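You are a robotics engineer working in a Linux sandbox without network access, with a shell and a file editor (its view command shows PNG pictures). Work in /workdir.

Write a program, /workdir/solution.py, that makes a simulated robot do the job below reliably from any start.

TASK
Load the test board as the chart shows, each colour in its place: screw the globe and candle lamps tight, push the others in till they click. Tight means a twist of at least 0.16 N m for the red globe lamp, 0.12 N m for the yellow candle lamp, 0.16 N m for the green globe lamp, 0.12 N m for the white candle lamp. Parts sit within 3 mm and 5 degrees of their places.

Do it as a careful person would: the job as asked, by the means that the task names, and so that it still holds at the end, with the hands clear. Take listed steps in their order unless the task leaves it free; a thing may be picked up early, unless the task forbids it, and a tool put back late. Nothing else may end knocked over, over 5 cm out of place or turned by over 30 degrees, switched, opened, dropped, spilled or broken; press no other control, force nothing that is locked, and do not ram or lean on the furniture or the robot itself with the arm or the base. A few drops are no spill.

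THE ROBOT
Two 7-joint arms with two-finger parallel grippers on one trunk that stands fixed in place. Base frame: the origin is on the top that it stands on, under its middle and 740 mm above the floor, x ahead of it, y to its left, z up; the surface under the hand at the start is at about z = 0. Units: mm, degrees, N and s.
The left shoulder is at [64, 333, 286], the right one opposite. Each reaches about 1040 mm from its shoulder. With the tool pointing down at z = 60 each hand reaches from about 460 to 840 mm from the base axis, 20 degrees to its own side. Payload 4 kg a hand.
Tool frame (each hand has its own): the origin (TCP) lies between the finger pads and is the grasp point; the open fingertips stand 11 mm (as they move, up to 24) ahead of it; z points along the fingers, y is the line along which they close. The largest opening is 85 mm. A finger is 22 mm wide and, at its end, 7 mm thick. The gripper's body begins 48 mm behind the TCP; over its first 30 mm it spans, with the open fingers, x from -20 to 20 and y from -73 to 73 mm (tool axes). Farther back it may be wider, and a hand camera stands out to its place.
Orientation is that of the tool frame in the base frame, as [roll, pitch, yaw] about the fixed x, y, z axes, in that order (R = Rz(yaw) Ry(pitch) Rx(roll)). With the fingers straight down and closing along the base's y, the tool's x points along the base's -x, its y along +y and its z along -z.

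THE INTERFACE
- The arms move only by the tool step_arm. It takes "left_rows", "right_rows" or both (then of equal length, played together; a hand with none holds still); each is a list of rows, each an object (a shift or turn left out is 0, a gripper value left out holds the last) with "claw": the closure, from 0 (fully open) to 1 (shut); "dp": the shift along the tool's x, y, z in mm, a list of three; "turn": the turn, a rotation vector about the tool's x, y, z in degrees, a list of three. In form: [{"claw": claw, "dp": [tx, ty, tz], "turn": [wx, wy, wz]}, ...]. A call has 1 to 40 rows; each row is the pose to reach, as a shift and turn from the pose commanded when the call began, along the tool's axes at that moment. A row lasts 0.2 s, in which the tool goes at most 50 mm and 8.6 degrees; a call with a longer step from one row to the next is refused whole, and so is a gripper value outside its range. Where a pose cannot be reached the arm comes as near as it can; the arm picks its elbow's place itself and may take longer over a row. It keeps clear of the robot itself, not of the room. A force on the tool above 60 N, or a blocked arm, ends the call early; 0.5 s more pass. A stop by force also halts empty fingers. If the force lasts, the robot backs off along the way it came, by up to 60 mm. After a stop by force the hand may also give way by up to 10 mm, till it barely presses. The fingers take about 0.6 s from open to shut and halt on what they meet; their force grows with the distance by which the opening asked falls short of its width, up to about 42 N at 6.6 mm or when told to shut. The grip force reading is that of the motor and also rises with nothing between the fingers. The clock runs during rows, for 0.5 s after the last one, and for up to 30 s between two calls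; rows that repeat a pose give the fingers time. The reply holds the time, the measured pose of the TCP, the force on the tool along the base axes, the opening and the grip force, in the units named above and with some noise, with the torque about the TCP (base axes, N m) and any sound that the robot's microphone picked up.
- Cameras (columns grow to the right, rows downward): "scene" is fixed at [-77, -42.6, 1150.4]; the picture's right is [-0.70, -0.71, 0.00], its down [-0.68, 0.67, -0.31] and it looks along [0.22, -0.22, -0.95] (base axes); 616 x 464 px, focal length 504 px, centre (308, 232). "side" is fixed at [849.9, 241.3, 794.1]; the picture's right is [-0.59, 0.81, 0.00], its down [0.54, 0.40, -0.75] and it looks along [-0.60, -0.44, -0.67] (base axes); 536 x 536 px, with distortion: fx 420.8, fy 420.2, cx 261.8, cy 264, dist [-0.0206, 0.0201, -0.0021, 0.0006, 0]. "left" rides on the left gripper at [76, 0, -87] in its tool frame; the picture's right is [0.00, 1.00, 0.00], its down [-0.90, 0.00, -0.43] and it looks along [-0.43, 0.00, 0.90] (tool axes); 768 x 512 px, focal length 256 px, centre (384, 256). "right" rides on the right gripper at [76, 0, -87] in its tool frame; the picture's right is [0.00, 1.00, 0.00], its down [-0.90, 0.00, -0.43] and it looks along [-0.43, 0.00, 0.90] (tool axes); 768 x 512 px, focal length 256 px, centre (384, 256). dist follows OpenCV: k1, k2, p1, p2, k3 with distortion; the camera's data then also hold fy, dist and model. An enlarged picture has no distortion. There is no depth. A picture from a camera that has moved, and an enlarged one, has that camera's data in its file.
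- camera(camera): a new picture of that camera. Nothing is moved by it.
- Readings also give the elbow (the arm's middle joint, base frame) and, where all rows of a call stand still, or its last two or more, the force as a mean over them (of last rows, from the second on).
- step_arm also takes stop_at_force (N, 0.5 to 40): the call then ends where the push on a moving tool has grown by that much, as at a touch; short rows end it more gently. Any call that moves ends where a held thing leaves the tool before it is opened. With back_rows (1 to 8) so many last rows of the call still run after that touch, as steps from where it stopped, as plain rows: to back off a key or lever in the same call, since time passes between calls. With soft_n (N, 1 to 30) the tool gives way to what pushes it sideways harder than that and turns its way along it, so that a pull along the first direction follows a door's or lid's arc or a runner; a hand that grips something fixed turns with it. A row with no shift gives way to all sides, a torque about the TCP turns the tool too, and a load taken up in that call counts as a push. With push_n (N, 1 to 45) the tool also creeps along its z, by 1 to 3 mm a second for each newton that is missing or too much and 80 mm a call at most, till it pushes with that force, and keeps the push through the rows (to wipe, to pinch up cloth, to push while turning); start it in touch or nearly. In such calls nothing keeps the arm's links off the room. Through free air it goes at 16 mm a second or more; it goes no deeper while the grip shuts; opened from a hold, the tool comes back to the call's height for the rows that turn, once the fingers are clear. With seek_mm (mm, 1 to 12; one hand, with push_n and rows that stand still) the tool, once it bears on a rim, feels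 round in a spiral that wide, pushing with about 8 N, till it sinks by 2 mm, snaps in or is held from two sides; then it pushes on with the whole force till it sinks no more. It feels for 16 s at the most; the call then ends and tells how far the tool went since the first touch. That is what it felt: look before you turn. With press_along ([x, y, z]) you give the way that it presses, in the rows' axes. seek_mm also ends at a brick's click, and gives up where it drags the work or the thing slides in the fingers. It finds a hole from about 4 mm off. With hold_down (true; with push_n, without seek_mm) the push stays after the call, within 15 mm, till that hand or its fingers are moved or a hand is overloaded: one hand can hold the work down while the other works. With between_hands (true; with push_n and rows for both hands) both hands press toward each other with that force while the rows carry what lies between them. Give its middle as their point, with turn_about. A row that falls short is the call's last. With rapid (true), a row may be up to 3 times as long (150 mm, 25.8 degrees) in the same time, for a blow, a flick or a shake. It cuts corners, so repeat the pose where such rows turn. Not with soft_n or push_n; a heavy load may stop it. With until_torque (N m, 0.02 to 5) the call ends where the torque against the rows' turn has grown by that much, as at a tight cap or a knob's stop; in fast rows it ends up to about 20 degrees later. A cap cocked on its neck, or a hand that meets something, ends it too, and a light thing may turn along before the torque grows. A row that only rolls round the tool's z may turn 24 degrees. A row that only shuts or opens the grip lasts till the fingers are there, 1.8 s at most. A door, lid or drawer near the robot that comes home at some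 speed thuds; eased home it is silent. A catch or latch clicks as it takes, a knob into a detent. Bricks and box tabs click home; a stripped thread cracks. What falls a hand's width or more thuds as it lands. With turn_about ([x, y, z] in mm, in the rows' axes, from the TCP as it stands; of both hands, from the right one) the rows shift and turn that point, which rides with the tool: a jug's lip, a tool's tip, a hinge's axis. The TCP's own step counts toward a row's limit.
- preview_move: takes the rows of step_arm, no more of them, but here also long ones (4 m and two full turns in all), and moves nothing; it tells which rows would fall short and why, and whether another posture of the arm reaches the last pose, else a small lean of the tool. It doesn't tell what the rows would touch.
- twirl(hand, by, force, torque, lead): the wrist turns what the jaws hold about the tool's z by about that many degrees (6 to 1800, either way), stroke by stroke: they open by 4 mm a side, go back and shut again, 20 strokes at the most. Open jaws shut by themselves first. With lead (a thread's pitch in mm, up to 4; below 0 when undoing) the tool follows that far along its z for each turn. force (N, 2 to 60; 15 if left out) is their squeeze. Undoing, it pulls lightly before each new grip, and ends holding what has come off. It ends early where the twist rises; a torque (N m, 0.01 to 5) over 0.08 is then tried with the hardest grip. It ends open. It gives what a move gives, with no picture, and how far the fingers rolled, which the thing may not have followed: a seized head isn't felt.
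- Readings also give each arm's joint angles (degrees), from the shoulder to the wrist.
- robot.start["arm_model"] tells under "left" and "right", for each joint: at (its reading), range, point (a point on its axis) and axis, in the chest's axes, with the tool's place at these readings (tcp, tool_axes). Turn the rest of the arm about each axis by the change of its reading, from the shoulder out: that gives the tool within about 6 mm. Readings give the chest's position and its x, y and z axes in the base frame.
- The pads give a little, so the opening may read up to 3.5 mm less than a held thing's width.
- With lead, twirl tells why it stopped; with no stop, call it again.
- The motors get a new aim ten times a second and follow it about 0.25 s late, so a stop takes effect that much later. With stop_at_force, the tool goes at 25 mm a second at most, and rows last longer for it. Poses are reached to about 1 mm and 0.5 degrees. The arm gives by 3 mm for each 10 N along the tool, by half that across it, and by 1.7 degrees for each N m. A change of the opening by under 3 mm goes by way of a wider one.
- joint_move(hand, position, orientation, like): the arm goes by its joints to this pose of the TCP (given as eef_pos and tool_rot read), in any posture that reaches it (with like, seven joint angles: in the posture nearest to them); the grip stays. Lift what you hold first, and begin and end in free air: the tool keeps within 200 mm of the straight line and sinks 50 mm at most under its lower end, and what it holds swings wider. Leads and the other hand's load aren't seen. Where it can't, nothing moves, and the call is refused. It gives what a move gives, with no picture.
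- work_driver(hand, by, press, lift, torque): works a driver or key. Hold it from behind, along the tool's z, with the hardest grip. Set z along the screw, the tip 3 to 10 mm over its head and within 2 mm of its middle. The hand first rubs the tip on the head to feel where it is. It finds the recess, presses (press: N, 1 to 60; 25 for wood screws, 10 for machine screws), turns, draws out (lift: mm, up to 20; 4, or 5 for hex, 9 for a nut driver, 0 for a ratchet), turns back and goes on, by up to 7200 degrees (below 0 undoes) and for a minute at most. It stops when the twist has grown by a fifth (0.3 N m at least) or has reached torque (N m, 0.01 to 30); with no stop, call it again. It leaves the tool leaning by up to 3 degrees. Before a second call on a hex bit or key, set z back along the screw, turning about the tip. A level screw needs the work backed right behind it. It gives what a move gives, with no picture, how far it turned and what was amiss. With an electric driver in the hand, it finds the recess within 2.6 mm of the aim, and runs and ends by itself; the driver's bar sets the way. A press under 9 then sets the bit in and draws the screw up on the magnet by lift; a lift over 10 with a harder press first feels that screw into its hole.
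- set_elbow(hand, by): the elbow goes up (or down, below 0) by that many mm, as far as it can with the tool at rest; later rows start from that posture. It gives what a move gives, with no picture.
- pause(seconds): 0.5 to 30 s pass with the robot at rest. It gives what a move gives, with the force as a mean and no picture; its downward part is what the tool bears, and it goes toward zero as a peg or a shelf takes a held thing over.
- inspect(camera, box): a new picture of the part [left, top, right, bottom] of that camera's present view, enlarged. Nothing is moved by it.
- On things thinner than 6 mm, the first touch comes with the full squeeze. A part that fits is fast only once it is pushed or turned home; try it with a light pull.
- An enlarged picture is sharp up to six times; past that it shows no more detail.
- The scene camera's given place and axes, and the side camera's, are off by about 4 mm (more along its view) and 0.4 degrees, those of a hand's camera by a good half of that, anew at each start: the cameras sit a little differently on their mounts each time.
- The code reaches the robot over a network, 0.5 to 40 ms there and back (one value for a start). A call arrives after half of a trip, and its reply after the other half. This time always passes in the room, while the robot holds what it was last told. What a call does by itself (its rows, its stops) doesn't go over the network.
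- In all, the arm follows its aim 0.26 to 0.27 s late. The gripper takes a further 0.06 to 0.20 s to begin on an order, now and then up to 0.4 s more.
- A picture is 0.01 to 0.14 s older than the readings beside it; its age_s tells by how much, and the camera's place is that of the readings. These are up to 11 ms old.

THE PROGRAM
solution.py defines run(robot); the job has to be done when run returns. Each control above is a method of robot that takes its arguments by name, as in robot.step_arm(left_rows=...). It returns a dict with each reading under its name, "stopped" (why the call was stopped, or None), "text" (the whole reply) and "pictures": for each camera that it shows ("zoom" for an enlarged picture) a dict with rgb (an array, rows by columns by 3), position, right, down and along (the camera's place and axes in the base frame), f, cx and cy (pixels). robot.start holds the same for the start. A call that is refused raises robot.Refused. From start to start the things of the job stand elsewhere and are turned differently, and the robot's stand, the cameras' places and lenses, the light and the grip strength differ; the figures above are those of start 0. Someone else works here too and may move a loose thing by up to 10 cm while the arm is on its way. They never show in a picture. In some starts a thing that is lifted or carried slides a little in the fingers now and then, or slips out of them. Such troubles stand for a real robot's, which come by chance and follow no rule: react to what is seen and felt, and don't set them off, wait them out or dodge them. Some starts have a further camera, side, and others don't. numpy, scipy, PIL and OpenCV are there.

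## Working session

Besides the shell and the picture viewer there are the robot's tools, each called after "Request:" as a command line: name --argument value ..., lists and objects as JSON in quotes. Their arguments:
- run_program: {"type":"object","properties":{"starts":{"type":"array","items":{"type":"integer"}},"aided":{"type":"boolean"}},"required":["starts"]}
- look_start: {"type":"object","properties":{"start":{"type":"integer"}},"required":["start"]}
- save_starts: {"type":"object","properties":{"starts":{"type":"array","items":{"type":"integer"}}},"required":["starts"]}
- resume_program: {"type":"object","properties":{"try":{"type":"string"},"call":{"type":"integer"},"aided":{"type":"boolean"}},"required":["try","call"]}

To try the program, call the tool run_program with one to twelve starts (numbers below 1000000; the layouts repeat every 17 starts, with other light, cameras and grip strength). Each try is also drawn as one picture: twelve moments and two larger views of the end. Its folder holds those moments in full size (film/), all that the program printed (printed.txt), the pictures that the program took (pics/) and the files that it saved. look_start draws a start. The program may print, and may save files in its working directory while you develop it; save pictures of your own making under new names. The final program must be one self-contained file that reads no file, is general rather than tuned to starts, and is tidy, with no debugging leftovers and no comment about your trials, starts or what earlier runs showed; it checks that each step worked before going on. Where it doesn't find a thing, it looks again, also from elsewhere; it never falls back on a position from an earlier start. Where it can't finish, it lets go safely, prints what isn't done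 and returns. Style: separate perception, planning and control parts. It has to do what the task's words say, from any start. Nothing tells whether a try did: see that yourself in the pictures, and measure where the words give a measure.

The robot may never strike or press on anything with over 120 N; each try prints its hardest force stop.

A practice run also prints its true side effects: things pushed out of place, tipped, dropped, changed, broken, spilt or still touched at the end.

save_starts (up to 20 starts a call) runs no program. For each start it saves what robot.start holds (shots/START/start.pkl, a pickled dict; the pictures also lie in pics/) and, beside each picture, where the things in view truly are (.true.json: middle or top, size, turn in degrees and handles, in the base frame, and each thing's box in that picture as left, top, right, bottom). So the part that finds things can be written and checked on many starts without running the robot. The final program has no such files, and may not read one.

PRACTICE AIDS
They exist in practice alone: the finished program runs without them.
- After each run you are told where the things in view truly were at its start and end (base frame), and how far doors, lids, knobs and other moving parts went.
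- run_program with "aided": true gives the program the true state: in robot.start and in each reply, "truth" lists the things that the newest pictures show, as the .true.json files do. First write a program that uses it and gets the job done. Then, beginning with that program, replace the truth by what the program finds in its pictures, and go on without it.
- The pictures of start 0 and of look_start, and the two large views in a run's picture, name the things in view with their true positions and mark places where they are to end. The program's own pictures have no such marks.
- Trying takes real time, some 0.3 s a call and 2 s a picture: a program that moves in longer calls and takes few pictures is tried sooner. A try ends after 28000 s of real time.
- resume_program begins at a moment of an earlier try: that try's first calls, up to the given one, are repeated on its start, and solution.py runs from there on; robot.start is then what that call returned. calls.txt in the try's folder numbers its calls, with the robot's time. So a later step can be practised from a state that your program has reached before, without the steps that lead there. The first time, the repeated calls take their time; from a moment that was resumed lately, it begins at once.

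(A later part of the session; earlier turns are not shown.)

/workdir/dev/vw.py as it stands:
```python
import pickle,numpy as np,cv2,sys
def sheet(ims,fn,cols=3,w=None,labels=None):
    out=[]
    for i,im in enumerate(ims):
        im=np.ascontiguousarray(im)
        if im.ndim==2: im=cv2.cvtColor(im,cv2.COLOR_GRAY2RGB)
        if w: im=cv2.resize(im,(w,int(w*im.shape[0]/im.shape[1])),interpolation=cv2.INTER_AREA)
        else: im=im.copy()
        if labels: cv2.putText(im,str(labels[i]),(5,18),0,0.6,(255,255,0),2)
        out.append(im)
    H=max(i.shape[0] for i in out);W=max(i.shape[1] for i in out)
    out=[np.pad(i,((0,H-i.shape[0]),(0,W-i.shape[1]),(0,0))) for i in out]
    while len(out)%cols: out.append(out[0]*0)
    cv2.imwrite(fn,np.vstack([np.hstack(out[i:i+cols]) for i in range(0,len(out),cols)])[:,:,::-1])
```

```bash
cd /workdir; cat dev/t2.py; cat tools_ls.py; python tools_ls.py | head -300
```

```text
import sys; sys.path.insert(0,'dev')
from vw import *
from xlib import *
from scipy.optimize import least_squares
from scipy.ndimage import map_coordinates, gaussian_filter
L=pickle.load(open('runs/004_start0/log.pkl','rb'))
S=[l['pic'] for l in L if l['tag'].startswith('board')]
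G=[gaussian_filter(p['rgb'].astype(float).mean(2),0.7) for p in S]
names='black pink blue purple orange teal red yellow green white'.split()
init=[[248.5,-101,48,12,19],[248.5,-160,44,9,13],[248.5,-220,47,11,14],[248.5,-280,44,9,13],[248.5,-340,47,11,14],[248.5,-400,48,12,19],[323.5,-126,51,20,20],[323.5,-209,47,14,14],[323.5,-292.5,51,20,20],[323.5,-375,47,14,14]]
def outline(k,q):
    x,y,z,a,b=q
    if k<6:
        t=np.linspace(-.8,.8,9); o=np.ones(9)
        P=np.r_[np.c_[a*o,b*t],np.c_[-a*o,b*t],np.c_[a*t,b*o],np.c_[a*t,-b*o]]
        N=np.r_[np.c_[o,0*o],np.c_[-o,0*o],np.c_[0*o,o],np.c_[0*o,-o]]
    else:
        t=np.linspace(0,2*np.pi,36,endpoint=False); N=np.c_[np.cos(t),np.sin(t)]; P=N*a
    return np.c_[P+[x,y],np.full(len(P),z)],np.c_[-N[:,1],N[:,0],np.zeros(len(P))],np.c_[N,np.zeros(len(P))]
def pj(p,c,X):
    Rc=np.c_[p['right'],p['down'],p['along']]
    Y=(X-p['position'])@Rc-c[:3]; Y=Y@Rot.from_rotvec(c[3:],degrees=True).as_matrix()
    return np.c_[p['cx']+p['f']*Y[:,0]/Y[:,2],p['cy']+p['f']*Y[:,1]/Y[:,2]],Y[:,2]
v=np.r_[np.zeros(6),np.ravel(init)]
for it,rng in enumerate([4,3,2,1.5,1,.8,.8]):
    obs=[]
    for i,p in enumerate(S):
        for k in range(10):
            P,T,N=outline(k,v[6+5*k:11+5*k]); u,z=pj(p,v[:6],P); t=pj(p,v[:6],P+T*.1)[0]-u; nn=pj(p,v[:6],P+N*.1)[0]-u
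            n=np.c_[t[:,1],-t[:,0]]; n/=np.linalg.norm(n,axis=1)[:,None]; n*=np.sign((n*nn).sum(1))[:,None]
            r=max(1.5,rng*p['f']/z.mean()); s=np.arange(-r,r+.01,.25)
            ok=(u[:,0]>r+2)&(u[:,0]<766-r)&(u[:,1]>r+2)&(u[:,1]<510-r)
            if ok.mean()<.9: continue
            Q=u[:,None]+s[None,:,None]*n[:,None]
            f=lambda Q: map_coordinates(G[i],[Q[...,1],Q[...,0]],order=1)
            g=f(Q-.5*n[:,None])-f(Q+.5*n[:,None]); j=g.argmax(1); ok&=(g.max(1)>15)&(j>0)&(j<len(s)-1)
            obs.append((i,k,ok,u+s[j][:,None]*n+0.5,n))
    def res(v):
        out=[v[:3]/20,v[3:6]/2]
        for i,k,ok,e,n in obs:
            u=pj(S[i],v[:6],outline(k,v[6+5*k:11+5*k])[0])[0]+0.5; out.append(((u-e)*n).sum(1)[ok])
        return np.concatenate(out)
    r=least_squares(res,v,loss='soft_l1',f_scale=.5,max_nfev=8); v=r.x
    print(it,np.median(abs(r.fun)),r.fun.std(),v[:6].round(2))
for k in range(10): print(names[k],v[6+5*k:11+5*k].round(2))
ims=[]
for i in (3,7,10,13):
    im=S[i]['rgb'].copy()
    for k in range(10):
        for u in pj(S[i],v[:6],outline(k,v[6+5*k:11+5*k])[0])[0]: cv2.circle(im,tuple(np.round(u).astype(int)),1,(255,0,0),-1)
    ims.append(im)
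sheet(ims,'v/a.png',2)
np.save('dev/board0.npy',v)
import json,pickle,glob,numpy as np
for s in range(17):
    d=pickle.load(open(f'shots/{s}/start.pkl','rb'))
    print('==',s,list(d['pictures']),d['left_eef_pos'],d['left_tool_rot'],d['right_eef_pos'],d['right_tool_rot'],d['chest position'], d['pictures']['scene']['position'], d['pictures']['scene']['f'],d['pictures']['left']['f'],d['pictures']['left']['rgb'].shape)
    for t in json.load(open(f'shots/{s}/pics/000_scene.true.json'))['things']:
        print('   ',t['name'],t['centre'],t['size'],t['yaw'],t['tilt'],t['foot_top_z'],{k:v for k,v in t.items() if k not in('name','centre','size','yaw','tilt','foot_top_z','box')})
== 0 ['scene', 'right', 'left', 'side'] [371.4, -59.6, 258.2] [-180.0, 0.0, 180.0] [390.8, -490.5, 312.1] [179.9, 0.0, -180.0] [0.2, 0.1, 285.9] [ -77.   -42.6 1150.4] 504.2 256.0 (512, 768, 3)
    blue spot lamp [404.0, -424.0, 24.0] [50.0, 50.0, 47.0] -48.0 0 [0.0, 47.0] {}
    orange spot lamp [152.0, 67.0, 24.0] [50.0, 50.0, 47.0] 104.0 0 [0.0, 47.0] {}
    pink capsule lamp [112.0, -631.0, 29.0] [17.0, 17.0, 58.0] 102.0 0 [0.0, 58.0] {}
    purple capsule lamp [213.0, 154.0, 29.0] [17.0, 17.0, 58.0] 55.0 0 [0.0, 58.0] {}
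    red globe lamp [322.0, -505.0, 50.0] [49.0, 49.0, 88.0] -112.0 0 [6.0, 94.0] {}
    yellow candle lamp [145.0, -47.0, 47.0] [35.0, 35.0, 94.0] 106.0 0 [0.0, 94.0] {}
    green globe lamp [398.0, 207.0, 44.0] [49.0, 49.0, 88.0] -127.0 0 [0.0, 88.0] {}
    white candle lamp [416.0, -313.0, 47.0] [35.0, 35.0, 94.0] -49.0 0 [0.0, 94.0] {}
    black tube lamp [427.0, 80.0, 51.0] [32.0, 18.0, 101.0] -82.0 0 [0.0, 101.0] {}
    teal tube lamp [486.0, -653.0, 51.0] [32.0, 18.0, 101.0] 72.0 0 [0.0, 101.0] {}
    loading chart [564.0, -150.0, 133.0] [420.0, 193.0, 265.0] -88.0 0 [0.0, 265.0] {}
    lamp carrier [310.0, 65.0, 13.0] [184.0, 132.0, 26.0] -90.0 0 [0.0, 26.0] {}
    lamp carrier [331.0, -593.0, 13.0] [184.0, 132.0, 26.0] -86.0 0 [0.0, 26.0] {}
    parts crate [620.0, -710.0, 45.0] [260.0, 170.0, 90.0] -92.0 0 [0.0, 90.0] {}
== 1 ['scene', 'right', 'left', 'side'] [369.1, -72.3, 351.2] [180.0, 0.0, -180.0] [404.3, -422.5, 292.5] [-180.0, 0.0, 180.0] [0.0, 0.2, 285.9] [-3.7200e+01 -4.0000e-01  1.1607e+03] 367.4 256.0 (512, 768, 3)
    blue spot lamp [359.0, -641.0, 24.0] [50.0, 50.0, 47.0] 173.0 0 [0.0, 47.0] {}
    orange spot lamp [378.0, -65.0, 24.0] [50.0, 50.0, 47.0] -115.0 0 [0.0, 47.0] {}
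    pink capsule lamp [294.0, -343.0, 27.0] [17.0, 17.0, 58.0] -108.0 56 [2.0, 51.0] {}
    purple capsule lamp [120.0, 17.0, 29.0] [17.0, 17.0, 58.0] 95.0 0 [0.0, 58.0] {}
    red globe lamp [415.0, -315.0, 44.0] [49.0, 49.0, 88.0] 7.0 0 [0.0, 88.0] {}
    yellow candle lamp [532.0, 244.0, 47.0] [35.0, 35.0, 94.0] 15.0 0 [0.0, 94.0] {}
    green globe lamp [85.0, 169.0, 44.0] [49.0, 49.0, 88.0] -37.0 0 [0.0, 88.0] {}
    white candle lamp [140.0, -419.0, 47.0] [35.0, 35.0, 94.0] 80.0 0 [0.0, 94.0] {}
    black tube lamp [420.0, 58.0, 51.0] [32.0, 18.0, 101.0] -20.0 0 [0.0, 101.0] {}
    teal tube lamp [407.0, -203.0, 51.0] [32.0, 18.0, 101.0] 47.0 0 [0.0, 101.0] {}
    lamp carrier [329.0, -455.0, 13.0] [184.0, 132.0, 26.0] -89.0 0 [0.0, 26.0] {}
    loading chart [573.0, -138.0, 133.0] [420.0, 193.0, 265.0] -94.0 0 [0.0, 265.0] {}
    parts crate [620.0, -610.0, 45.0] [260.0, 170.0, 90.0] -92.0 0 [0.0, 90.0] {}
    lamp carrier [310.0, 165.0, 13.0] [184.0, 132.0, 26.0] -90.0 0 [0.0, 26.0] {}
== 2 ['scene', 'right', 'left', 'side'] [375.6, -19.7, 242.6] [180.0, 0.0, -180.0] [419.6, -345.8, 307.9] [-180.0, 0.1, 179.9] [0.0, 0.1, 285.8] [ -26.6 -293.8 1059.7] 498.1 256.0 (512, 768, 3)
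    blue spot lamp [479.0, -321.0, 24.0] [50.0, 50.0, 47.0] 173.0 0 [0.0, 47.0] {}
    orange spot lamp [382.0, 23.0, 24.0] [50.0, 50.0, 47.0] -93.0 0 [0.0, 47.0] {}
    pink capsule lamp [144.0, -188.0, 29.0] [17.0, 17.0, 58.0] 77.0 0 [0.0, 58.0] {}
    purple capsule lamp [419.0, -68.0, 29.0] [17.0, 17.0, 58.0] 49.0 0 [0.0, 58.0] {}
    red globe lamp [319.0, -446.0, 50.0] [49.0, 49.0, 88.0] 96.0 0 [6.0, 94.0] {}
    yellow candle lamp [201.0, 166.0, 47.0] [35.0, 35.0, 94.0] -168.0 0 [0.0, 94.0] {}
    green globe lamp [547.0, 221.0, 44.0] [49.0, 49.0, 88.0] -16.0 0 [0.0, 88.0] {}
    white candle lamp [98.0, -417.0, 47.0] [35.0, 35.0, 94.0] 15.0 0 [0.0, 94.0] {}
    black tube lamp [83.0, 99.0, 51.0] [32.0, 18.0, 101.0] -27.0 0 [0.0, 101.0] {}
    teal tube lamp [130.0, -274.0, 51.0] [32.0, 18.0, 101.0] -73.0 0 [0.0, 101.0] {}
    loading chart [559.0, -64.0, 133.0] [420.0, 193.0, 265.0] -90.0 0 [0.0, 265.0] {}
    lamp carrier [314.0, -365.0, 13.0] [184.0, 132.0, 26.0] -90.0 0 [0.0, 26.0] {}
    parts crate [620.0, -510.0, 45.0] [260.0, 170.0, 90.0] -92.0 0 [0.0, 90.0] {}
    lamp carrier [310.0, 265.0, 13.0] [184.0, 132.0, 26.0] -90.0 0 [0.0, 26.0] {}
== 3 ['scene', 'right', 'left', 'side'] [462.9, 284.6, 316.1] [180.0, 0.0, -180.0] [442.6, -125.2, 286.4] [180.0, 0.0, -180.0] [-0.1, -0.1, 285.8] [   3.2  180.1 1146.4] 536.4 256.0 (512, 768, 3)
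    blue spot lamp [379.0, -273.0, 24.0] [50.0, 50.0, 47.0] 33.0 0 [0.0, 47.0] {}
    orange spot lamp [117.0, 431.0, 24.0] [50.0, 50.0, 47.0] -100.0 0 [0.0, 47.0] {}
    pink capsule lamp [47.0, -165.0, 29.0] [17.0, 17.0, 58.0] -159.0 0 [0.0, 58.0] {}
    purple capsule lamp [195.0, 421.0, 29.0] [17.0, 17.0, 58.0] -162.0 0 [0.0, 58.0] {}
    red globe lamp [157.0, -92.0, 44.0] [49.0, 49.0, 88.0] -92.0 0 [0.0, 88.0] {}
    yellow candle lamp [171.0, 518.0, 47.0] [35.0, 35.0, 94.0] -105.0 0 [0.0, 94.0] {}
    green globe lamp [271.0, 442.0, 22.0] [49.0, 49.0, 88.0] 148.0 84 [-16.0, 61.0] {}
    white candle lamp [142.0, -239.0, 47.0] [35.0, 35.0, 94.0] -97.0 0 [0.0, 94.0] {}
    black tube lamp [426.0, 208.0, 51.0] [32.0, 18.0, 101.0] 14.0 0 [0.0, 101.0] {}
    teal tube lamp [429.0, -115.0, 51.0] [32.0, 18.0, 101.0] 117.0 0 [0.0, 101.0] {}
    loading chart [575.0, 120.0, 133.0] [420.0, 193.0, 265.0] -94.0 0 [0.0, 265.0] {}
    lamp carrier [310.0, -115.0, 13.0] [184.0, 132.0, 26.0] -90.0 0 [0.0, 26.0] {}
    parts crate [620.0, -260.0, 45.0] [260.0, 170.0, 90.0] -92.0 0 [0.0, 90.0] {}
    lamp carrier [338.0, 541.0, 13.0] [184.0, 132.0, 26.0] -101.0 0 [0.0, 26.0] {}
== 4 ['scene', 'right', 'left', 'side'] [376.3, -1.1, 267.9] [-180.0, 0.0, 180.0] [168.6, -662.7, 313.7] [-180.0, 0.0, 180.0] [-0.1, -0.1, 285.7] [-157.3 -244.8 1476.1] 637.4 256.0 (512, 768, 3)
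    blue spot lamp [198.0, -558.0, 24.0] [50.0, 50.0, 47.0] 8.0 0 [0.0, 47.0] {}
    orange spot lamp [251.0, 63.0, 24.0] [50.0, 50.0, 47.0] 73.0 0 [0.0, 47.0] {}
    pink capsule lamp [228.0, -624.0, 29.0] [17.0, 17.0, 58.0] 109.0 0 [0.0, 58.0] {}
    purple capsule lamp [439.0, 118.0, 29.0] [17.0, 17.0, 58.0] -120.0 0 [0.0, 58.0] {}
    red globe lamp [402.0, -296.0, 44.0] [49.0, 49.0, 88.0] 64.0 0 [0.0, 88.0] {}
    yellow candle lamp [358.0, 309.0, 47.0] [35.0, 35.0, 94.0] 54.0 0 [0.0, 94.0] {}
    green globe lamp [80.0, 107.0, 44.0] [49.0, 49.0, 88.0] -18.0 0 [0.0, 88.0] {}
    white candle lamp [191.0, -461.0, 18.0] [35.0, 35.0, 94.0] -152.0 96 [-6.0, 42.0] {}
    black tube lamp [417.0, -55.0, 51.0] [32.0, 18.0, 101.0] -15.0 0 [0.0, 101.0] {}
    teal tube lamp [412.0, -405.0, 51.0] [32.0, 18.0, 101.0] -161.0 0 [0.0, 101.0] {}
    lamp carrier [310.0, 165.0, 13.0] [184.0, 132.0, 26.0] -90.0 0 [0.0, 26.0] {}
    loading chart [580.0, -208.0, 133.0] [420.0, 193.0, 265.0] -99.0 0 [0.0, 265.0] {}
    lamp carrier [310.0, -465.0, 13.0] [184.0, 132.0, 26.0] -90.0 0 [0.0, 26.0] {}
== 5 ['scene', 'right', 'left', 'side'] [376.2, 265.0, 333.4] [180.0, 0.1, 180.0] [455.3, -64.4, 271.2] [-180.0, 0.1, 179.9] [0.1, -0.2, 286.0] [-154.9  -27.8 1402.4] 637.4 256.0 (512, 768, 3)
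    blue spot lamp [464.0, -218.0, 24.0] [50.0, 50.0, 47.0] 136.0 0 [0.0, 47.0] {}
    orange spot lamp [234.0, 437.0, 30.0] [50.0, 50.0, 47.0] 0.0 0 [6.0, 53.0] {}
    pink capsule lamp [212.0, -97.0, 35.0] [17.0, 17.0, 58.0] 29.0 0 [6.0, 64.0] {}
    purple capsule lamp [386.0, 217.0, 29.0] [17.0, 17.0, 58.0] -169.0 0 [0.0, 58.0] {}
    red globe lamp [381.0, -108.0, 44.0] [49.0, 49.0, 88.0] -29.0 0 [0.0, 88.0] {}
    yellow candle lamp [189.0, 285.0, 47.0] [35.0, 35.0, 94.0] -131.0 0 [0.0, 94.0] {}
    green globe lamp [423.0, 555.0, 44.0] [49.0, 49.0, 88.0] -45.0 0 [0.0, 88.0] {}
    white candle lamp [188.0, 74.0, 47.0] [35.0, 35.0, 94.0] 35.0 0 [0.0, 94.0] {}
    black tube lamp [428.0, 284.0, 8.0] [32.0, 18.0, 101.0] -160.0 93 [-3.0, 20.0] {}
    teal tube lamp [457.0, -131.0, 51.0] [32.0, 18.0, 101.0] 81.0 0 [0.0, 101.0] {}
    loading chart [573.0, 199.0, 133.0] [420.0, 193.0, 265.0] -73.0 0 [0.0, 265.0] {}
    parts crate [620.0, -260.0, 45.0] [260.0, 170.0, 90.0] -92.0 0 [0.0, 90.0] {}
    lamp carrier [189.0, -129.0, 13.0] [184.0, 132.0, 26.0] -73.0 0 [0.0, 26.0] {}
    lamp carrier [271.0, 522.0, 13.0] [184.0, 132.0, 26.0] -71.0 0 [0.0, 26.0] {}
== 6 ['scene', 'right', 'left', 'side'] [541.9, -42.9, 346.5] [180.0, 0.0, -180.0] [511.0, -552.4, 246.7] [180.0, 0.0, -180.0] [-0.1, -0.1, 285.6] [   3.4 -259.2 1149.2] 537.0 256.0 (512, 768, 3)
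    blue spot lamp [190.0, -592.0, 24.0] [50.0, 50.0, 47.0] -109.0 0 [0.0, 47.0] {}
    orange spot lamp [498.0, 79.0, 24.0] [50.0, 50.0, 47.0] -74.0 0 [0.0, 47.0] {}
    pink capsule lamp [480.0, -622.0, 29.0] [17.0, 17.0, 58.0] 27.0 0 [0.0, 58.0] {}
    purple capsule lamp [179.0, -69.0, 29.0] [17.0, 17.0, 58.0] 110.0 0 [0.0, 58.0] {}
    red globe lamp [388.0, -204.0, 44.0] [49.0, 49.0, 88.0] 38.0 0 [0.0, 88.0] {}
    yellow candle lamp [399.0, 229.0, 47.0] [35.0, 35.0, 94.0] 11.0 0 [0.0, 94.0] {}
    green globe lamp [138.0, 93.0, 44.0] [49.0, 49.0, 88.0] -164.0 0 [0.0, 88.0] {}
    white candle lamp [297.0, -735.0, 47.0] [35.0, 35.0, 94.0] -171.0 0 [0.0, 94.0] {}
    black tube lamp [84.0, 24.0, 51.0] [32.0, 18.0, 101.0] 130.0 0 [0.0, 101.0] {}
    teal tube lamp [412.0, -274.0, 51.0] [32.0, 18.0, 101.0] 12.0 0 [0.0, 101.0] {}
    parts crate [620.0, -710.0, 45.0] [260.0, 170.0, 90.0] -92.0 0 [0.0, 90.0] {}
    lamp carrier [310.0, -565.0, 13.0] [184.0, 132.0, 26.0] -90.0 0 [0.0, 26.0] {}
    loading chart [573.0, -244.0, 133.0] [420.0, 193.0, 265.0] -86.0 0 [0.0, 265.0] {}
    lamp carrier [310.0, 65.0, 13.0] [184.0, 132.0, 26.0] -90.0 0 [0.0, 26.0] {}
== 7 ['scene', 'right', 'left', 'side'] [367.7, 79.9, 343.4] [-180.0, 0.0, 180.0] [439.5, -319.8, 262.8] [-180.0, 0.0, 179.9] [-0.2, -0.0, 285.8] [ 131.1 -113.3 1120.1] 432.2 256.0 (512, 768, 3)
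    blue spot lamp [169.0, -330.0, 24.0] [50.0, 50.0, 47.0] 44.0 0 [0.0, 47.0] {}
    orange spot lamp [288.0, 451.0, 30.0] [50.0, 50.0, 47.0] -158.0 0 [6.0, 53.0] {}
    pink capsule lamp [221.0, -223.0, 29.0] [17.0, 17.0, 58.0] 41.0 0 [0.0, 58.0] {}
    purple capsule lamp [408.0, 165.0, 29.0] [17.0, 17.0, 58.0] 20.0 0 [0.0, 58.0] {}
    red globe lamp [129.0, -216.0, 44.0] [49.0, 49.0, 88.0] -45.0 0 [0.0, 88.0] {}
    yellow candle lamp [469.0, 436.0, 47.0] [35.0, 35.0, 94.0] -135.0 0 [0.0, 94.0] {}
    green globe lamp [101.0, 167.0, 44.0] [49.0, 49.0, 88.0] 76.0 0 [0.0, 88.0] {}
    white candle lamp [440.0, -318.0, 47.0] [35.0, 35.0, 94.0] -109.0 0 [0.0, 94.0] {}
    black tube lamp [264.0, 294.0, 57.0] [32.0, 18.0, 101.0] 146.0 0 [6.0, 107.0] {}
    teal tube lamp [365.0, -353.0, 57.0] [32.0, 18.0, 101.0] 47.0 0 [6.0, 107.0] {}
    lamp carrier [310.0, -265.0, 13.0] [184.0, 132.0, 26.0] -90.0 0 [0.0, 26.0] {}
    parts crate [620.0, -410.0, 45.0] [260.0, 170.0, 90.0] -92.0 0 [0.0, 90.0] {}
    loading chart [544.0, -46.0, 133.0] [420.0, 193.0, 265.0] -88.0 0 [0.0, 265.0] {}
    lamp carrier [310.0, 365.0, 13.0] [184.0, 132.0, 26.0] -90.0 0 [0.0, 26.0] {}
== 8 ['scene', 'right', 'left', 'side'] [498.0, 589.0, 252.4] [180.0, 0.0, 180.0] [371.8, 58.4, 294.4] [179.9, 0.0, 179.9] [-0.1, -0.0, 285.8] [ 366.8   63.3 1519.1] 568.4 256.0 (512, 768, 3)
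    blue spot lamp [156.0, -110.0, 24.0] [50.0, 50.0, 47.0] -33.0 0 [0.0, 47.0] {}
    pink capsule lamp [437.0, -235.0, 29.0] [17.0, 17.0, 58.0] 158.0 0 [0.0, 58.0] {}
    purple capsule lamp [513.0, 641.0, 29.0] [17.0, 17.0, 58.0] -92.0 0 [0.0, 58.0] {}
    red globe lamp [416.0, -20.0, 50.0] [49.0, 49.0, 88.0] 100.0 0 [6.0, 94.0] {}
    yellow candle lamp [322.0, 484.0, 53.0] [35.0, 35.0, 94.0] -63.0 0 [6.0, 100.0] {}
    green globe lamp [408.0, 388.0, 44.0] [49.0, 49.0, 88.0] -169.0 0 [0.0, 88.0] {}
    white candle lamp [170.0, 45.0, 47.0] [35.0, 35.0, 94.0] -123.0 0 [0.0, 94.0] {}
    black tube lamp [83.0, 611.0, 51.0] [32.0, 18.0, 101.0] -44.0 0 [0.0, 101.0] {}
    teal tube lamp [215.0, -221.0, 51.0] [32.0, 18.0, 101.0] 141.0 0 [0.0, 101.0] {}
    lamp carrier [338.0, 558.0, 13.0] [184.0, 132.0, 26.0] -92.0 0 [0.0, 26.0] {}
    lamp carrier [350.0, -61.0, 13.0] [184.0, 132.0, 26.0] -93.0 0 [0.0, 26.0] {}
    loading chart [573.0, 247.0, 133.0] [420.0, 193.0, 265.0] -92.0 0 [0.0, 265.0] {}
    parts crate [620.0, -210.0, 45.0] [260.0, 170.0, 90.0] -92.0 0 [0.0, 90.0] {}
== 9 ['scene', 'right', 'left', 'side'] [458.6, 34.2, 246.5] [180.0, 0.0, -180.0] [450.9, -397.9, 263.5] [180.0, 0.0, 180.0] [0.1, 0.1, 285.9] [ -46.     6.4 1071.3] 553.9 256.0 (512, 768, 3)
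    blue spot lamp [216.0, -360.0, 24.0] [50.0, 50.0, 47.0] 84.0 0 [0.0, 47.0] {}
    orange spot lamp [212.0, 65.0, 24.0] [50.0, 50.0, 47.0] -67.0 0 [0.0, 47.0] {}
    pink capsule lamp [556.0, -326.0, 29.0] [17.0, 17.0, 58.0] 42.0 0 [0.0, 58.0] {}
    purple capsule lamp [209.0, 315.0, 29.0] [17.0, 17.0, 58.0] -5.0 0 [0.0, 58.0] {}
    red globe lamp [337.0, -347.0, 36.0] [49.0, 49.0, 88.0] -155.0 58 [-17.0, 88.0] {}
    yellow candle lamp [506.0, 222.0, 47.0] [35.0, 35.0, 94.0] -9.0 0 [0.0, 94.0] {}
    green globe lamp [403.0, 90.0, 44.0] [49.0, 49.0, 88.0] -109.0 0 [0.0, 88.0] {}
    white candle lamp [238.0, -618.0, 47.0] [35.0, 35.0, 94.0] 104.0 0 [0.0, 94.0] {}
    black tube lamp [421.0, 289.0, 51.0] [32.0, 18.0, 101.0] 86.0 0 [0.0, 101.0] {}
    teal tube lamp [131.0, -510.0, 51.0] [32.0, 18.0, 101.0] -143.0 0 [0.0, 101.0] {}
    loading chart [552.0, -45.0, 133.0] [420.0, 193.0, 265.0] -90.0 0 [0.0, 265.0] {}
    lamp carrier [310.0, -465.0, 13.0] [184.0, 132.0, 26.0] -90.0 0 [0.0, 26.0] {}
    lamp carrier [310.0, 165.0, 13.0] [184.0, 132.0, 26.0] -90.0 0 [0.0, 26.0] {}
    parts crate [620.0, -610.0, 45.0] [260.0, 170.0, 90.0] -92.0 0 [0.0, 90.0] {}
== 10 ['scene', 'right', 'left', 'side'] [448.7, 100.7, 243.8] [180.0, 0.0, -180.0] [481.9, -252.1, 304.6] [-180.0, 0.1, 179.9] [-0.1, 0.1, 285.7] [ -36.  -307.7 1105.1] 464.1 256.0 (512, 768, 3)
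    blue spot lamp [205.0, -319.0, 30.0] [50.0, 50.0, 47.0] -64.0 0 [6.0, 53.0] {}
    orange spot lamp [179.0, 421.0, 24.0] [50.0, 50.0, 47.0] 92.0 0 [0.0, 47.0] {}
    pink capsule lamp [437.0, -404.0, 29.0] [17.0, 17.0, 58.0] -144.0 0 [0.0, 58.0] {}
    purple capsule lamp [67.0, 63.0, 29.0] [17.0, 17.0, 58.0] 164.0 0 [0.0, 58.0] {}
    red globe lamp [297.0, -179.0, 50.0] [49.0, 49.0, 88.0] 119.0 0 [6.0, 94.0] {}
    yellow candle lamp [434.0, 420.0, 47.0] [35.0, 35.0, 94.0] -112.0 0 [0.0, 94.0] {}
    green globe lamp [72.0, 220.0, 44.0] [49.0, 49.0, 88.0] -164.0 0 [0.0, 88.0] {}
    white candle lamp [161.0, -117.0, 47.0] [35.0, 35.0, 94.0] -10.0 0 [0.0, 94.0] {}
    black tube lamp [427.0, 480.0, 51.0] [32.0, 18.0, 101.0] 89.0 0 [0.0, 101.0] {}
    teal tube lamp [464.0, -221.0, 51.0] [32.0, 18.0, 101.0] 36.0 0 [0.0, 101.0] {}
    loading chart [561.0, 113.0, 133.0] [420.0, 193.0, 265.0] -80.0 0 [0.0, 265.0] {}
    parts crate [620.0, -410.0, 45.0] [260.0, 170.0, 90.0] -92.0 0 [0.0, 90.0] {}
    lamp carrier [272.0, -265.0, 13.0] [184.0, 132.0, 26.0] -98.0 0 [0.0, 26.0] {}
    lamp carrier [310.0, 365.0, 13.0] [184.0, 132.0, 26.0] -90.0 0 [0.0, 26.0] {}
== 11 ['scene', 'right', 'left', 'side'] [417.8, 471.6, 347.0] [-180.0, 0.0, 180.0] [376.3, 1.0, 262.8] [180.0, 0.0, -180.0] [0.1, -0.1, 285.8] [-116.7   50.1 1030.5] 505.8 256.0 (512, 768, 3)
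    blue spot lamp [126.0, -187.0, 24.0] [50.0, 50.0, 47.0] -1.0 0 [0.0, 47.0] {}
    orange spot lamp [309.0, 413.0, 30.0] [50.0, 50.0, 47.0] 88.0 0 [6.0, 53.0] {}
    pink capsule lamp [407.0, 123.0, 29.0] [17.0, 17.0, 58.0] -119.0 0 [0.0, 58.0] {}
    purple capsule lamp [420.0, 282.0, 29.0] [17.0, 17.0, 58.0] -11.0 0 [0.0, 58.0] {}
    red globe lamp [404.0, -153.0, 44.0] [49.0, 49.0, 88.0] 16.0 0 [0.0, 88.0] {}
    yellow candle lamp [374.0, 287.0, 47.0] [35.0, 35.0, 94.0] 169.0 0 [0.0, 94.0] {}
    green globe lamp [344.0, 537.0, 44.0] [49.0, 49.0, 88.0] -145.0 0 [0.0, 88.0] {}
    white candle lamp [180.0, 3.0, 47.0] [35.0, 35.0, 94.0] 162.0 0 [0.0, 94.0] {}
    black tube lamp [423.0, 481.0, 51.0] [32.0, 18.0, 101.0] -4.0 0 [0.0, 101.0] {}
    teal tube lamp [217.0, -155.0, 8.0] [32.0, 18.0, 101.0] -178.0 93 [-3.0, 20.0] {}
    loading chart [581.0, 77.0, 133.0] [420.0, 193.0, 265.0] -100.0 0 [0.0, 265.0] {}
    lamp carrier [310.0, -215.0, 13.0] [184.0, 132.0, 26.0] -90.0 0 [0.0, 26.0] {}
    lamp carrier [310.0, 415.0, 13.0] [184.0, 132.0, 26.0] -90.0 0 [0.0, 26.0] {}
== 12 ['scene', 'right', 'left', 'side'] [457.3, 503.4, 284.2] [-180.0, 0.0, -180.0] [374.6, 34.6, 306.7] [179.9, 0.0, 180.0] [-0.2, -0.0, 285.6] [  38.8  -70.5 1010.3] 508.3 256.0 (512, 768, 3)
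    blue spot lamp [393.0, 31.0, 24.0] [50.0, 50.0, 47.0] 173.0 0 [0.0, 47.0] {}
    orange spot lamp [242.0, 557.0, 30.0] [50.0, 50.0, 47.0] -40.0 0 [6.0, 53.0] {}
    pink capsule lamp [461.0, -88.0, 29.0] [17.0, 17.0, 58.0] -12.0 0 [0.0, 58.0] {}
    purple capsule lamp [401.0, 434.0, 29.0] [17.0, 17.0, 58.0] -55.0 0 [0.0, 58.0] {}
    red globe lamp [140.0, 175.0, 20.0] [49.0, 49.0, 88.0] 102.0 78 [-23.0, 63.0] {}
    yellow candle lamp [399.0, 350.0, 47.0] [35.0, 35.0, 94.0] 16.0 0 [0.0, 94.0] {}
    green globe lamp [428.0, 505.0, 44.0] [49.0, 49.0, 88.0] -148.0 0 [0.0, 88.0] {}
    white candle lamp [88.0, 42.0, 47.0] [35.0, 35.0, 94.0] 82.0 0 [0.0, 94.0] {}
    black tube lamp [381.0, 280.0, 51.0] [32.0, 18.0, 101.0] 61.0 0 [0.0, 101.0] {}
    teal tube lamp [154.0, 17.0, 51.0] [32.0, 18.0, 101.0] 79.0 0 [0.0, 101.0] {}
    loading chart [556.0, 192.0, 133.0] [420.0, 193.0, 265.0] -84.0 0 [0.0, 265.0] {}
    lamp carrier [268.0, 472.0, 13.0] [184.0, 132.0, 26.0] -88.0 0 [0.0, 26.0] {}
    lamp carrier [310.0, -165.0, 13.0] [184.0, 132.0, 26.0] -90.0 0 [0.0, 26.0] {}
== 13 ['scene', 'right', 'left', 'side'] [453.2, 76.1, 346.8] [-180.0, 0.0, 180.0] [478.0, -258.8, 297.2] [-180.0, 0.1, 179.9] [0.1, 0.1, 285.9] [  43.     8.2 1155.1] 312.5 256.0 (512, 768, 3)
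    blue spot lamp [182.0, -546.0, 24.0] [50.0, 50.0, 47.0] -113.0 0 [0.0, 47.0] {}
    orange spot lamp [513.0, 279.0, 24.0] [50.0, 50.0, 47.0] 78.0 0 [0.0, 47.0] {}
    pink capsule lamp [206.0, -330.0, 29.0] [17.0, 17.0, 58.0] -42.0 0 [0.0, 58.0] {}
    purple capsule lamp [362.0, 350.0, 35.0] [17.0, 17.0, 58.0] 54.0 0 [6.0, 64.0] {}
    red globe lamp [403.0, 20.0, 44.0] [49.0, 49.0, 88.0] -137.0 0 [0.0, 88.0] {}
    yellow candle lamp [156.0, 439.0, 47.0] [35.0, 35.0, 94.0] 47.0 0 [0.0, 94.0] {}
    green globe lamp [172.0, 319.0, 44.0] [49.0, 49.0, 88.0] -129.0 0 [0.0, 88.0] {}
    white candle lamp [291.0, -502.0, 47.0] [35.0, 35.0, 94.0] 12.0 0 [0.0, 94.0] {}
    black tube lamp [434.0, 345.0, 51.0] [32.0, 18.0, 101.0] -153.0 0 [0.0, 101.0] {}
    teal tube lamp [406.0, -349.0, 51.0] [32.0, 18.0, 101.0] -144.0 0 [0.0, 101.0] {}
    loading chart [594.0, -95.0, 133.0] [420.0, 193.0, 265.0] -102.0 0 [0.0, 265.0] {}
    lamp carrier [310.0, -365.0, 13.0] [184.0, 132.0, 26.0] -90.0 0 [0.0, 26.0] {}
    parts crate [620.0, -510.0, 45.0] [260.0, 170.0, 90.0] -92.0 0 [0.0, 90.0] {}
    lamp carrier [310.0, 265.0, 13.0] [184.0, 132.0, 26.0] -90.0 0 [0.0, 26.0] {}
== 14 ['scene', 'right', 'left', 'side'] [474.0, 410.2, 261.5] [180.0, 0.0, 180.0] [452.2, -82.9, 327.0] [179.9, 0.0, 180.0] [-0.1, -0.2, 285.5] [ -37.8   11.5 1153. ] 462.2 256.0 (512, 768, 3)
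    blue spot lamp [278.0, -345.0, 24.0] [50.0, 50.0, 47.0] -119.0 0 [0.0, 47.0] {}
    orange spot lamp [504.0, 399.0, 24.0] [50.0, 50.0, 47.0] -164.0 0 [0.0, 47.0] {}
    pink capsule lamp [441.0, -45.0, 29.0] [17.0, 17.0, 58.0] 44.0 0 [0.0, 58.0] {}
    purple capsule lamp [431.0, 346.0, 29.0] [17.0, 17.0, 58.0] -39.0 0 [0.0, 58.0] {}
    red globe lamp [155.0, -257.0, 44.0] [49.0, 49.0, 88.0] -45.0 0 [0.0, 88.0] {}
    yellow candle lamp [451.0, 596.0, 47.0] [35.0, 35.0, 94.0] -91.0 0 [0.0, 94.0] {}
    green globe lamp [170.0, 383.0, 44.0] [49.0, 49.0, 88.0] 134.0 0 [0.0, 88.0] {}
    white candle lamp [426.0, 76.0, 47.0] [35.0, 35.0, 94.0] 133.0 0 [0.0, 94.0] {}
    black tube lamp [341.0, 624.0, 8.0] [32.0, 18.0, 101.0] -175.0 93 [-3.0, 20.0] {}
    teal tube lamp [279.0, -194.0, 57.0] [32.0, 18.0, 101.0] -13.0 0 [6.0, 107.0] {}
    lamp carrier [310.0, 465.0, 13.0] [184.0, 132.0, 26.0] -90.0 0 [0.0, 26.0] {}
    loading chart [584.0, 89.0, 133.0] [420.0, 193.0, 265.0] -86.0 0 [0.0, 265.0] {}
    lamp carrier [280.0, -151.0, 13.0] [184.0, 132.0, 26.0] -90.0 0 [0.0, 26.0] {}
    parts crate [620.0, -310.0, 45.0] [260.0, 170.0, 90.0] -92.0 0 [0.0, 90.0] {}
== 15 ['scene', 'right', 'left', 'side'] [430.6, 161.0, 274.0] [180.0, 0.0, 180.0] [435.8, -146.8, 316.6] [179.9, 0.1, -180.0] [-0.1, 0.1, 285.8] [ -59.8  -38.7 1117.5] 488.4 256.0 (512, 768, 3)
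    blue spot lamp [320.0, -178.0, 30.0] [50.0, 50.0, 47.0] 134.0 0 [6.0, 53.0] {}
    orange spot lamp [148.0, 256.0, 24.0] [50.0, 50.0, 47.0] 104.0 0 [0.0, 47.0] {}
    pink capsule lamp [136.0, -103.0, 29.0] [17.0, 17.0, 58.0] -43.0 0 [0.0, 58.0] {}
    purple capsule lamp [204.0, 468.0, 29.0] [17.0, 17.0, 58.0] 139.0 0 [0.0, 58.0] {}
    red globe lamp [254.0, -425.0, 44.0] [49.0, 49.0, 88.0] -159.0 0 [0.0, 88.0] {}
    yellow candle lamp [438.0, 384.0, 47.0] [35.0, 35.0, 94.0] -167.0 0 [0.0, 94.0] {}
    green globe lamp [422.0, 297.0, 20.0] [49.0, 49.0, 88.0] -98.0 78 [-22.0, 62.0] {}
    white candle lamp [424.0, -335.0, 47.0] [35.0, 35.0, 94.0] 79.0 0 [0.0, 94.0] {}
    black tube lamp [313.0, 351.0, 57.0] [32.0, 18.0, 101.0] 32.0 0 [6.0, 107.0] {}
    teal tube lamp [112.0, -165.0, 51.0] [32.0, 18.0, 101.0] 126.0 0 [0.0, 101.0] {}
    loading chart [536.0, -34.0, 133.0] [420.0, 193.0, 265.0] -80.0 0 [0.0, 265.0] {}
    lamp carrier [310.0, -265.0, 13.0] [184.0, 132.0, 26.0] -90.0 0 [0.0, 26.0] {}
    lamp carrier [310.0, 365.0, 13.0] [184.0, 132.0, 26.0] -90.0 0 [0.0, 26.0] {}
    parts crate [620.0, -410.0, 45.0] [260.0, 170.0, 90.0] -92.0 0 [0.0, 90.0] {}
== 16 ['scene', 'right', 'left', 'side'] [423.7, 178.2, 257.8] [-180.0, 0.0, -180.0] [427.5, -169.4, 284.8] [180.0, 0.0, -180.0] [-0.0, 0.0, 285.9] [ -11.2   19.6 1033.8] 505.7 256.0 (512, 768, 3)
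    blue spot lamp [288.0, -355.0, 17.0] [50.0, 50.0, 47.0] -40.0 69 [-20.0, 54.0] {}
    orange spot lamp [386.0, 175.0, 24.0] [50.0, 50.0, 47.0] 104.0 0 [0.0, 47.0] {}
    pink capsule lamp [152.0, -76.0, 29.0] [17.0, 17.0, 58.0] 166.0 0 [0.0, 58.0] {}
    purple capsule lamp [145.0, 370.0, 29.0] [17.0, 17.0, 58.0] 110.0 0 [0.0, 58.0] {}
    red globe lamp [320.0, -213.0, 44.0] [49.0, 49.0, 88.0] -55.0 0 [0.0, 88.0] {}
    yellow candle lamp [115.0, 126.0, 47.0] [35.0, 35.0, 94.0] 157.0 0 [0.0, 94.0] {}
    green globe lamp [450.0, 287.0, 44.0] [49.0, 49.0, 88.0] 79.0 0 [0.0, 88.0] {}
    white candle lamp [228.0, -396.0, 47.0] [35.0, 35.0, 94.0] 15.0 0 [0.0, 94.0] {}
    black tube lamp [141.0, 271.0, 51.0] [32.0, 18.0, 101.0] -59.0 0 [0.0, 101.0] {}
    teal tube lamp [234.0, -279.0, 51.0] [32.0, 18.0, 101.0] 53.0 0 [0.0, 101.0] {}
    loading chart [585.0, -82.0, 133.0] [420.0, 193.0, 265.0] -82.0 0 [0.0, 265.0] {}
    lamp carrier [310.0, 315.0, 13.0] [184.0, 132.0, 26.0] -90.0 0 [0.0, 26.0] {}
    lamp carrier [362.0, -328.0, 13.0] [184.0, 132.0, 26.0] -94.0 0 [0.0, 26.0] {}
    parts crate [620.0, -460.0, 45.0] [260.0, 170.0, 90.0] -92.0 0 [0.0, 90.0] {}
```

```bash
cd /workdir; ls start0/pics; python - <<'E'
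import sys; sys.path.insert(0,'dev')
from vw import *
d=pickle.load(open('shots/0/start.pkl','rb'))
print(d.keys())
print(d['arm_model']['left'])
print(d['text'][:3000])
ims=[d['pictures'][k]['rgb'] for k in ('scene','side','left','right')]
sheet(ims,'v/a.png',2)
E
```

```text
000_left.json
000_left.png
000_right.json
000_right.png
000_scene.json
000_scene.png
000_side.json
000_side.png
dict_keys(['stopped', 'text', 't', 'left_eef_pos', 'left_tool_rot', 'left_contact_force', 'left_torque', 'left_width', 'left_grasp_force', 'left_joint angles', 'left_elbow', 'right_eef_pos', 'right_tool_rot', 'right_contact_force', 'right_torque', 'right_width', 'right_grasp_force', 'right_joint angles', 'right_elbow', 'chest position', 'chest axes', 'pictures', 'arm_model'])
{'at': [53.71, 27.9, 4.06, 78.7, -1.98, 73.44, 130.44], 'range': [[-175.0, 175.0], [-126.0, 126.0], [-175.0, 175.0], [2.0, 145.0], [-175.0, 175.0], [-117.0, 117.0], [-175.0, 175.0]], 'point': [[60.0, 330.0, -128.3], [64.3, 333.2, 0.0], [127.7, 257.6, 186.0], [181.1, 174.1, 371.7], [305.8, 18.0, 312.1], [371.5, -59.4, 282.0], [371.4, -59.6, 114.5]], 'axis': [[0.0, 0.0, -1.0], [0.8061, 0.5918, 0.0], [0.277, -0.3772, 0.8837], [0.7671, 0.6407, 0.0331], [0.6218, -0.7297, -0.2847], [0.7611, 0.6486, -0.0001], [0.0002, -0.0003, -1.0]], 'slides': [False, False, False, False, False, False, False], 'tcp': [371.5, -59.6, -27.5], 'tool_axes': [[-1.0, 0.0, -0.0002], [0.0, 1.0, -0.0003], [0.0002, -0.0003, -1.0]]}
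t: 0.0
left_eef_pos: [371.4, -59.6, 258.2]
left_tool_rot: [-180.0, 0.0, 180.0]
left_contact_force: [0.1, 0.2, -0.2]
left_torque: [0.01, 0.0, 0.0]
left_width: 85.0
left_grasp_force: 0.0
left_joint angles: [53.7, 27.9, 4.1, 78.7, -2.0, 73.4, 130.4]
left_elbow: [180.6, 174.5, 657.8]
right_eef_pos: [390.8, -490.5, 312.1]
right_tool_rot: [179.9, 0.0, -180.0]
right_contact_force: [1.0, 0.1, 0.4]
right_torque: [-0.02, -0.04, -0.03]
right_width: 85.2
right_grasp_force: 0.0
right_joint angles: [8.2, 9.6, 41.0, 97.1, -6.5, 75.7, -146.0]
right_elbow: [132.9, -326.2, 703.6]
chest position: [0.2, 0.1, 285.9]
chest axes: [[1.0, 0.0, 0.0], [0.0, 1.0, 0.0], [0.0, 0.0, 1.0]]
```

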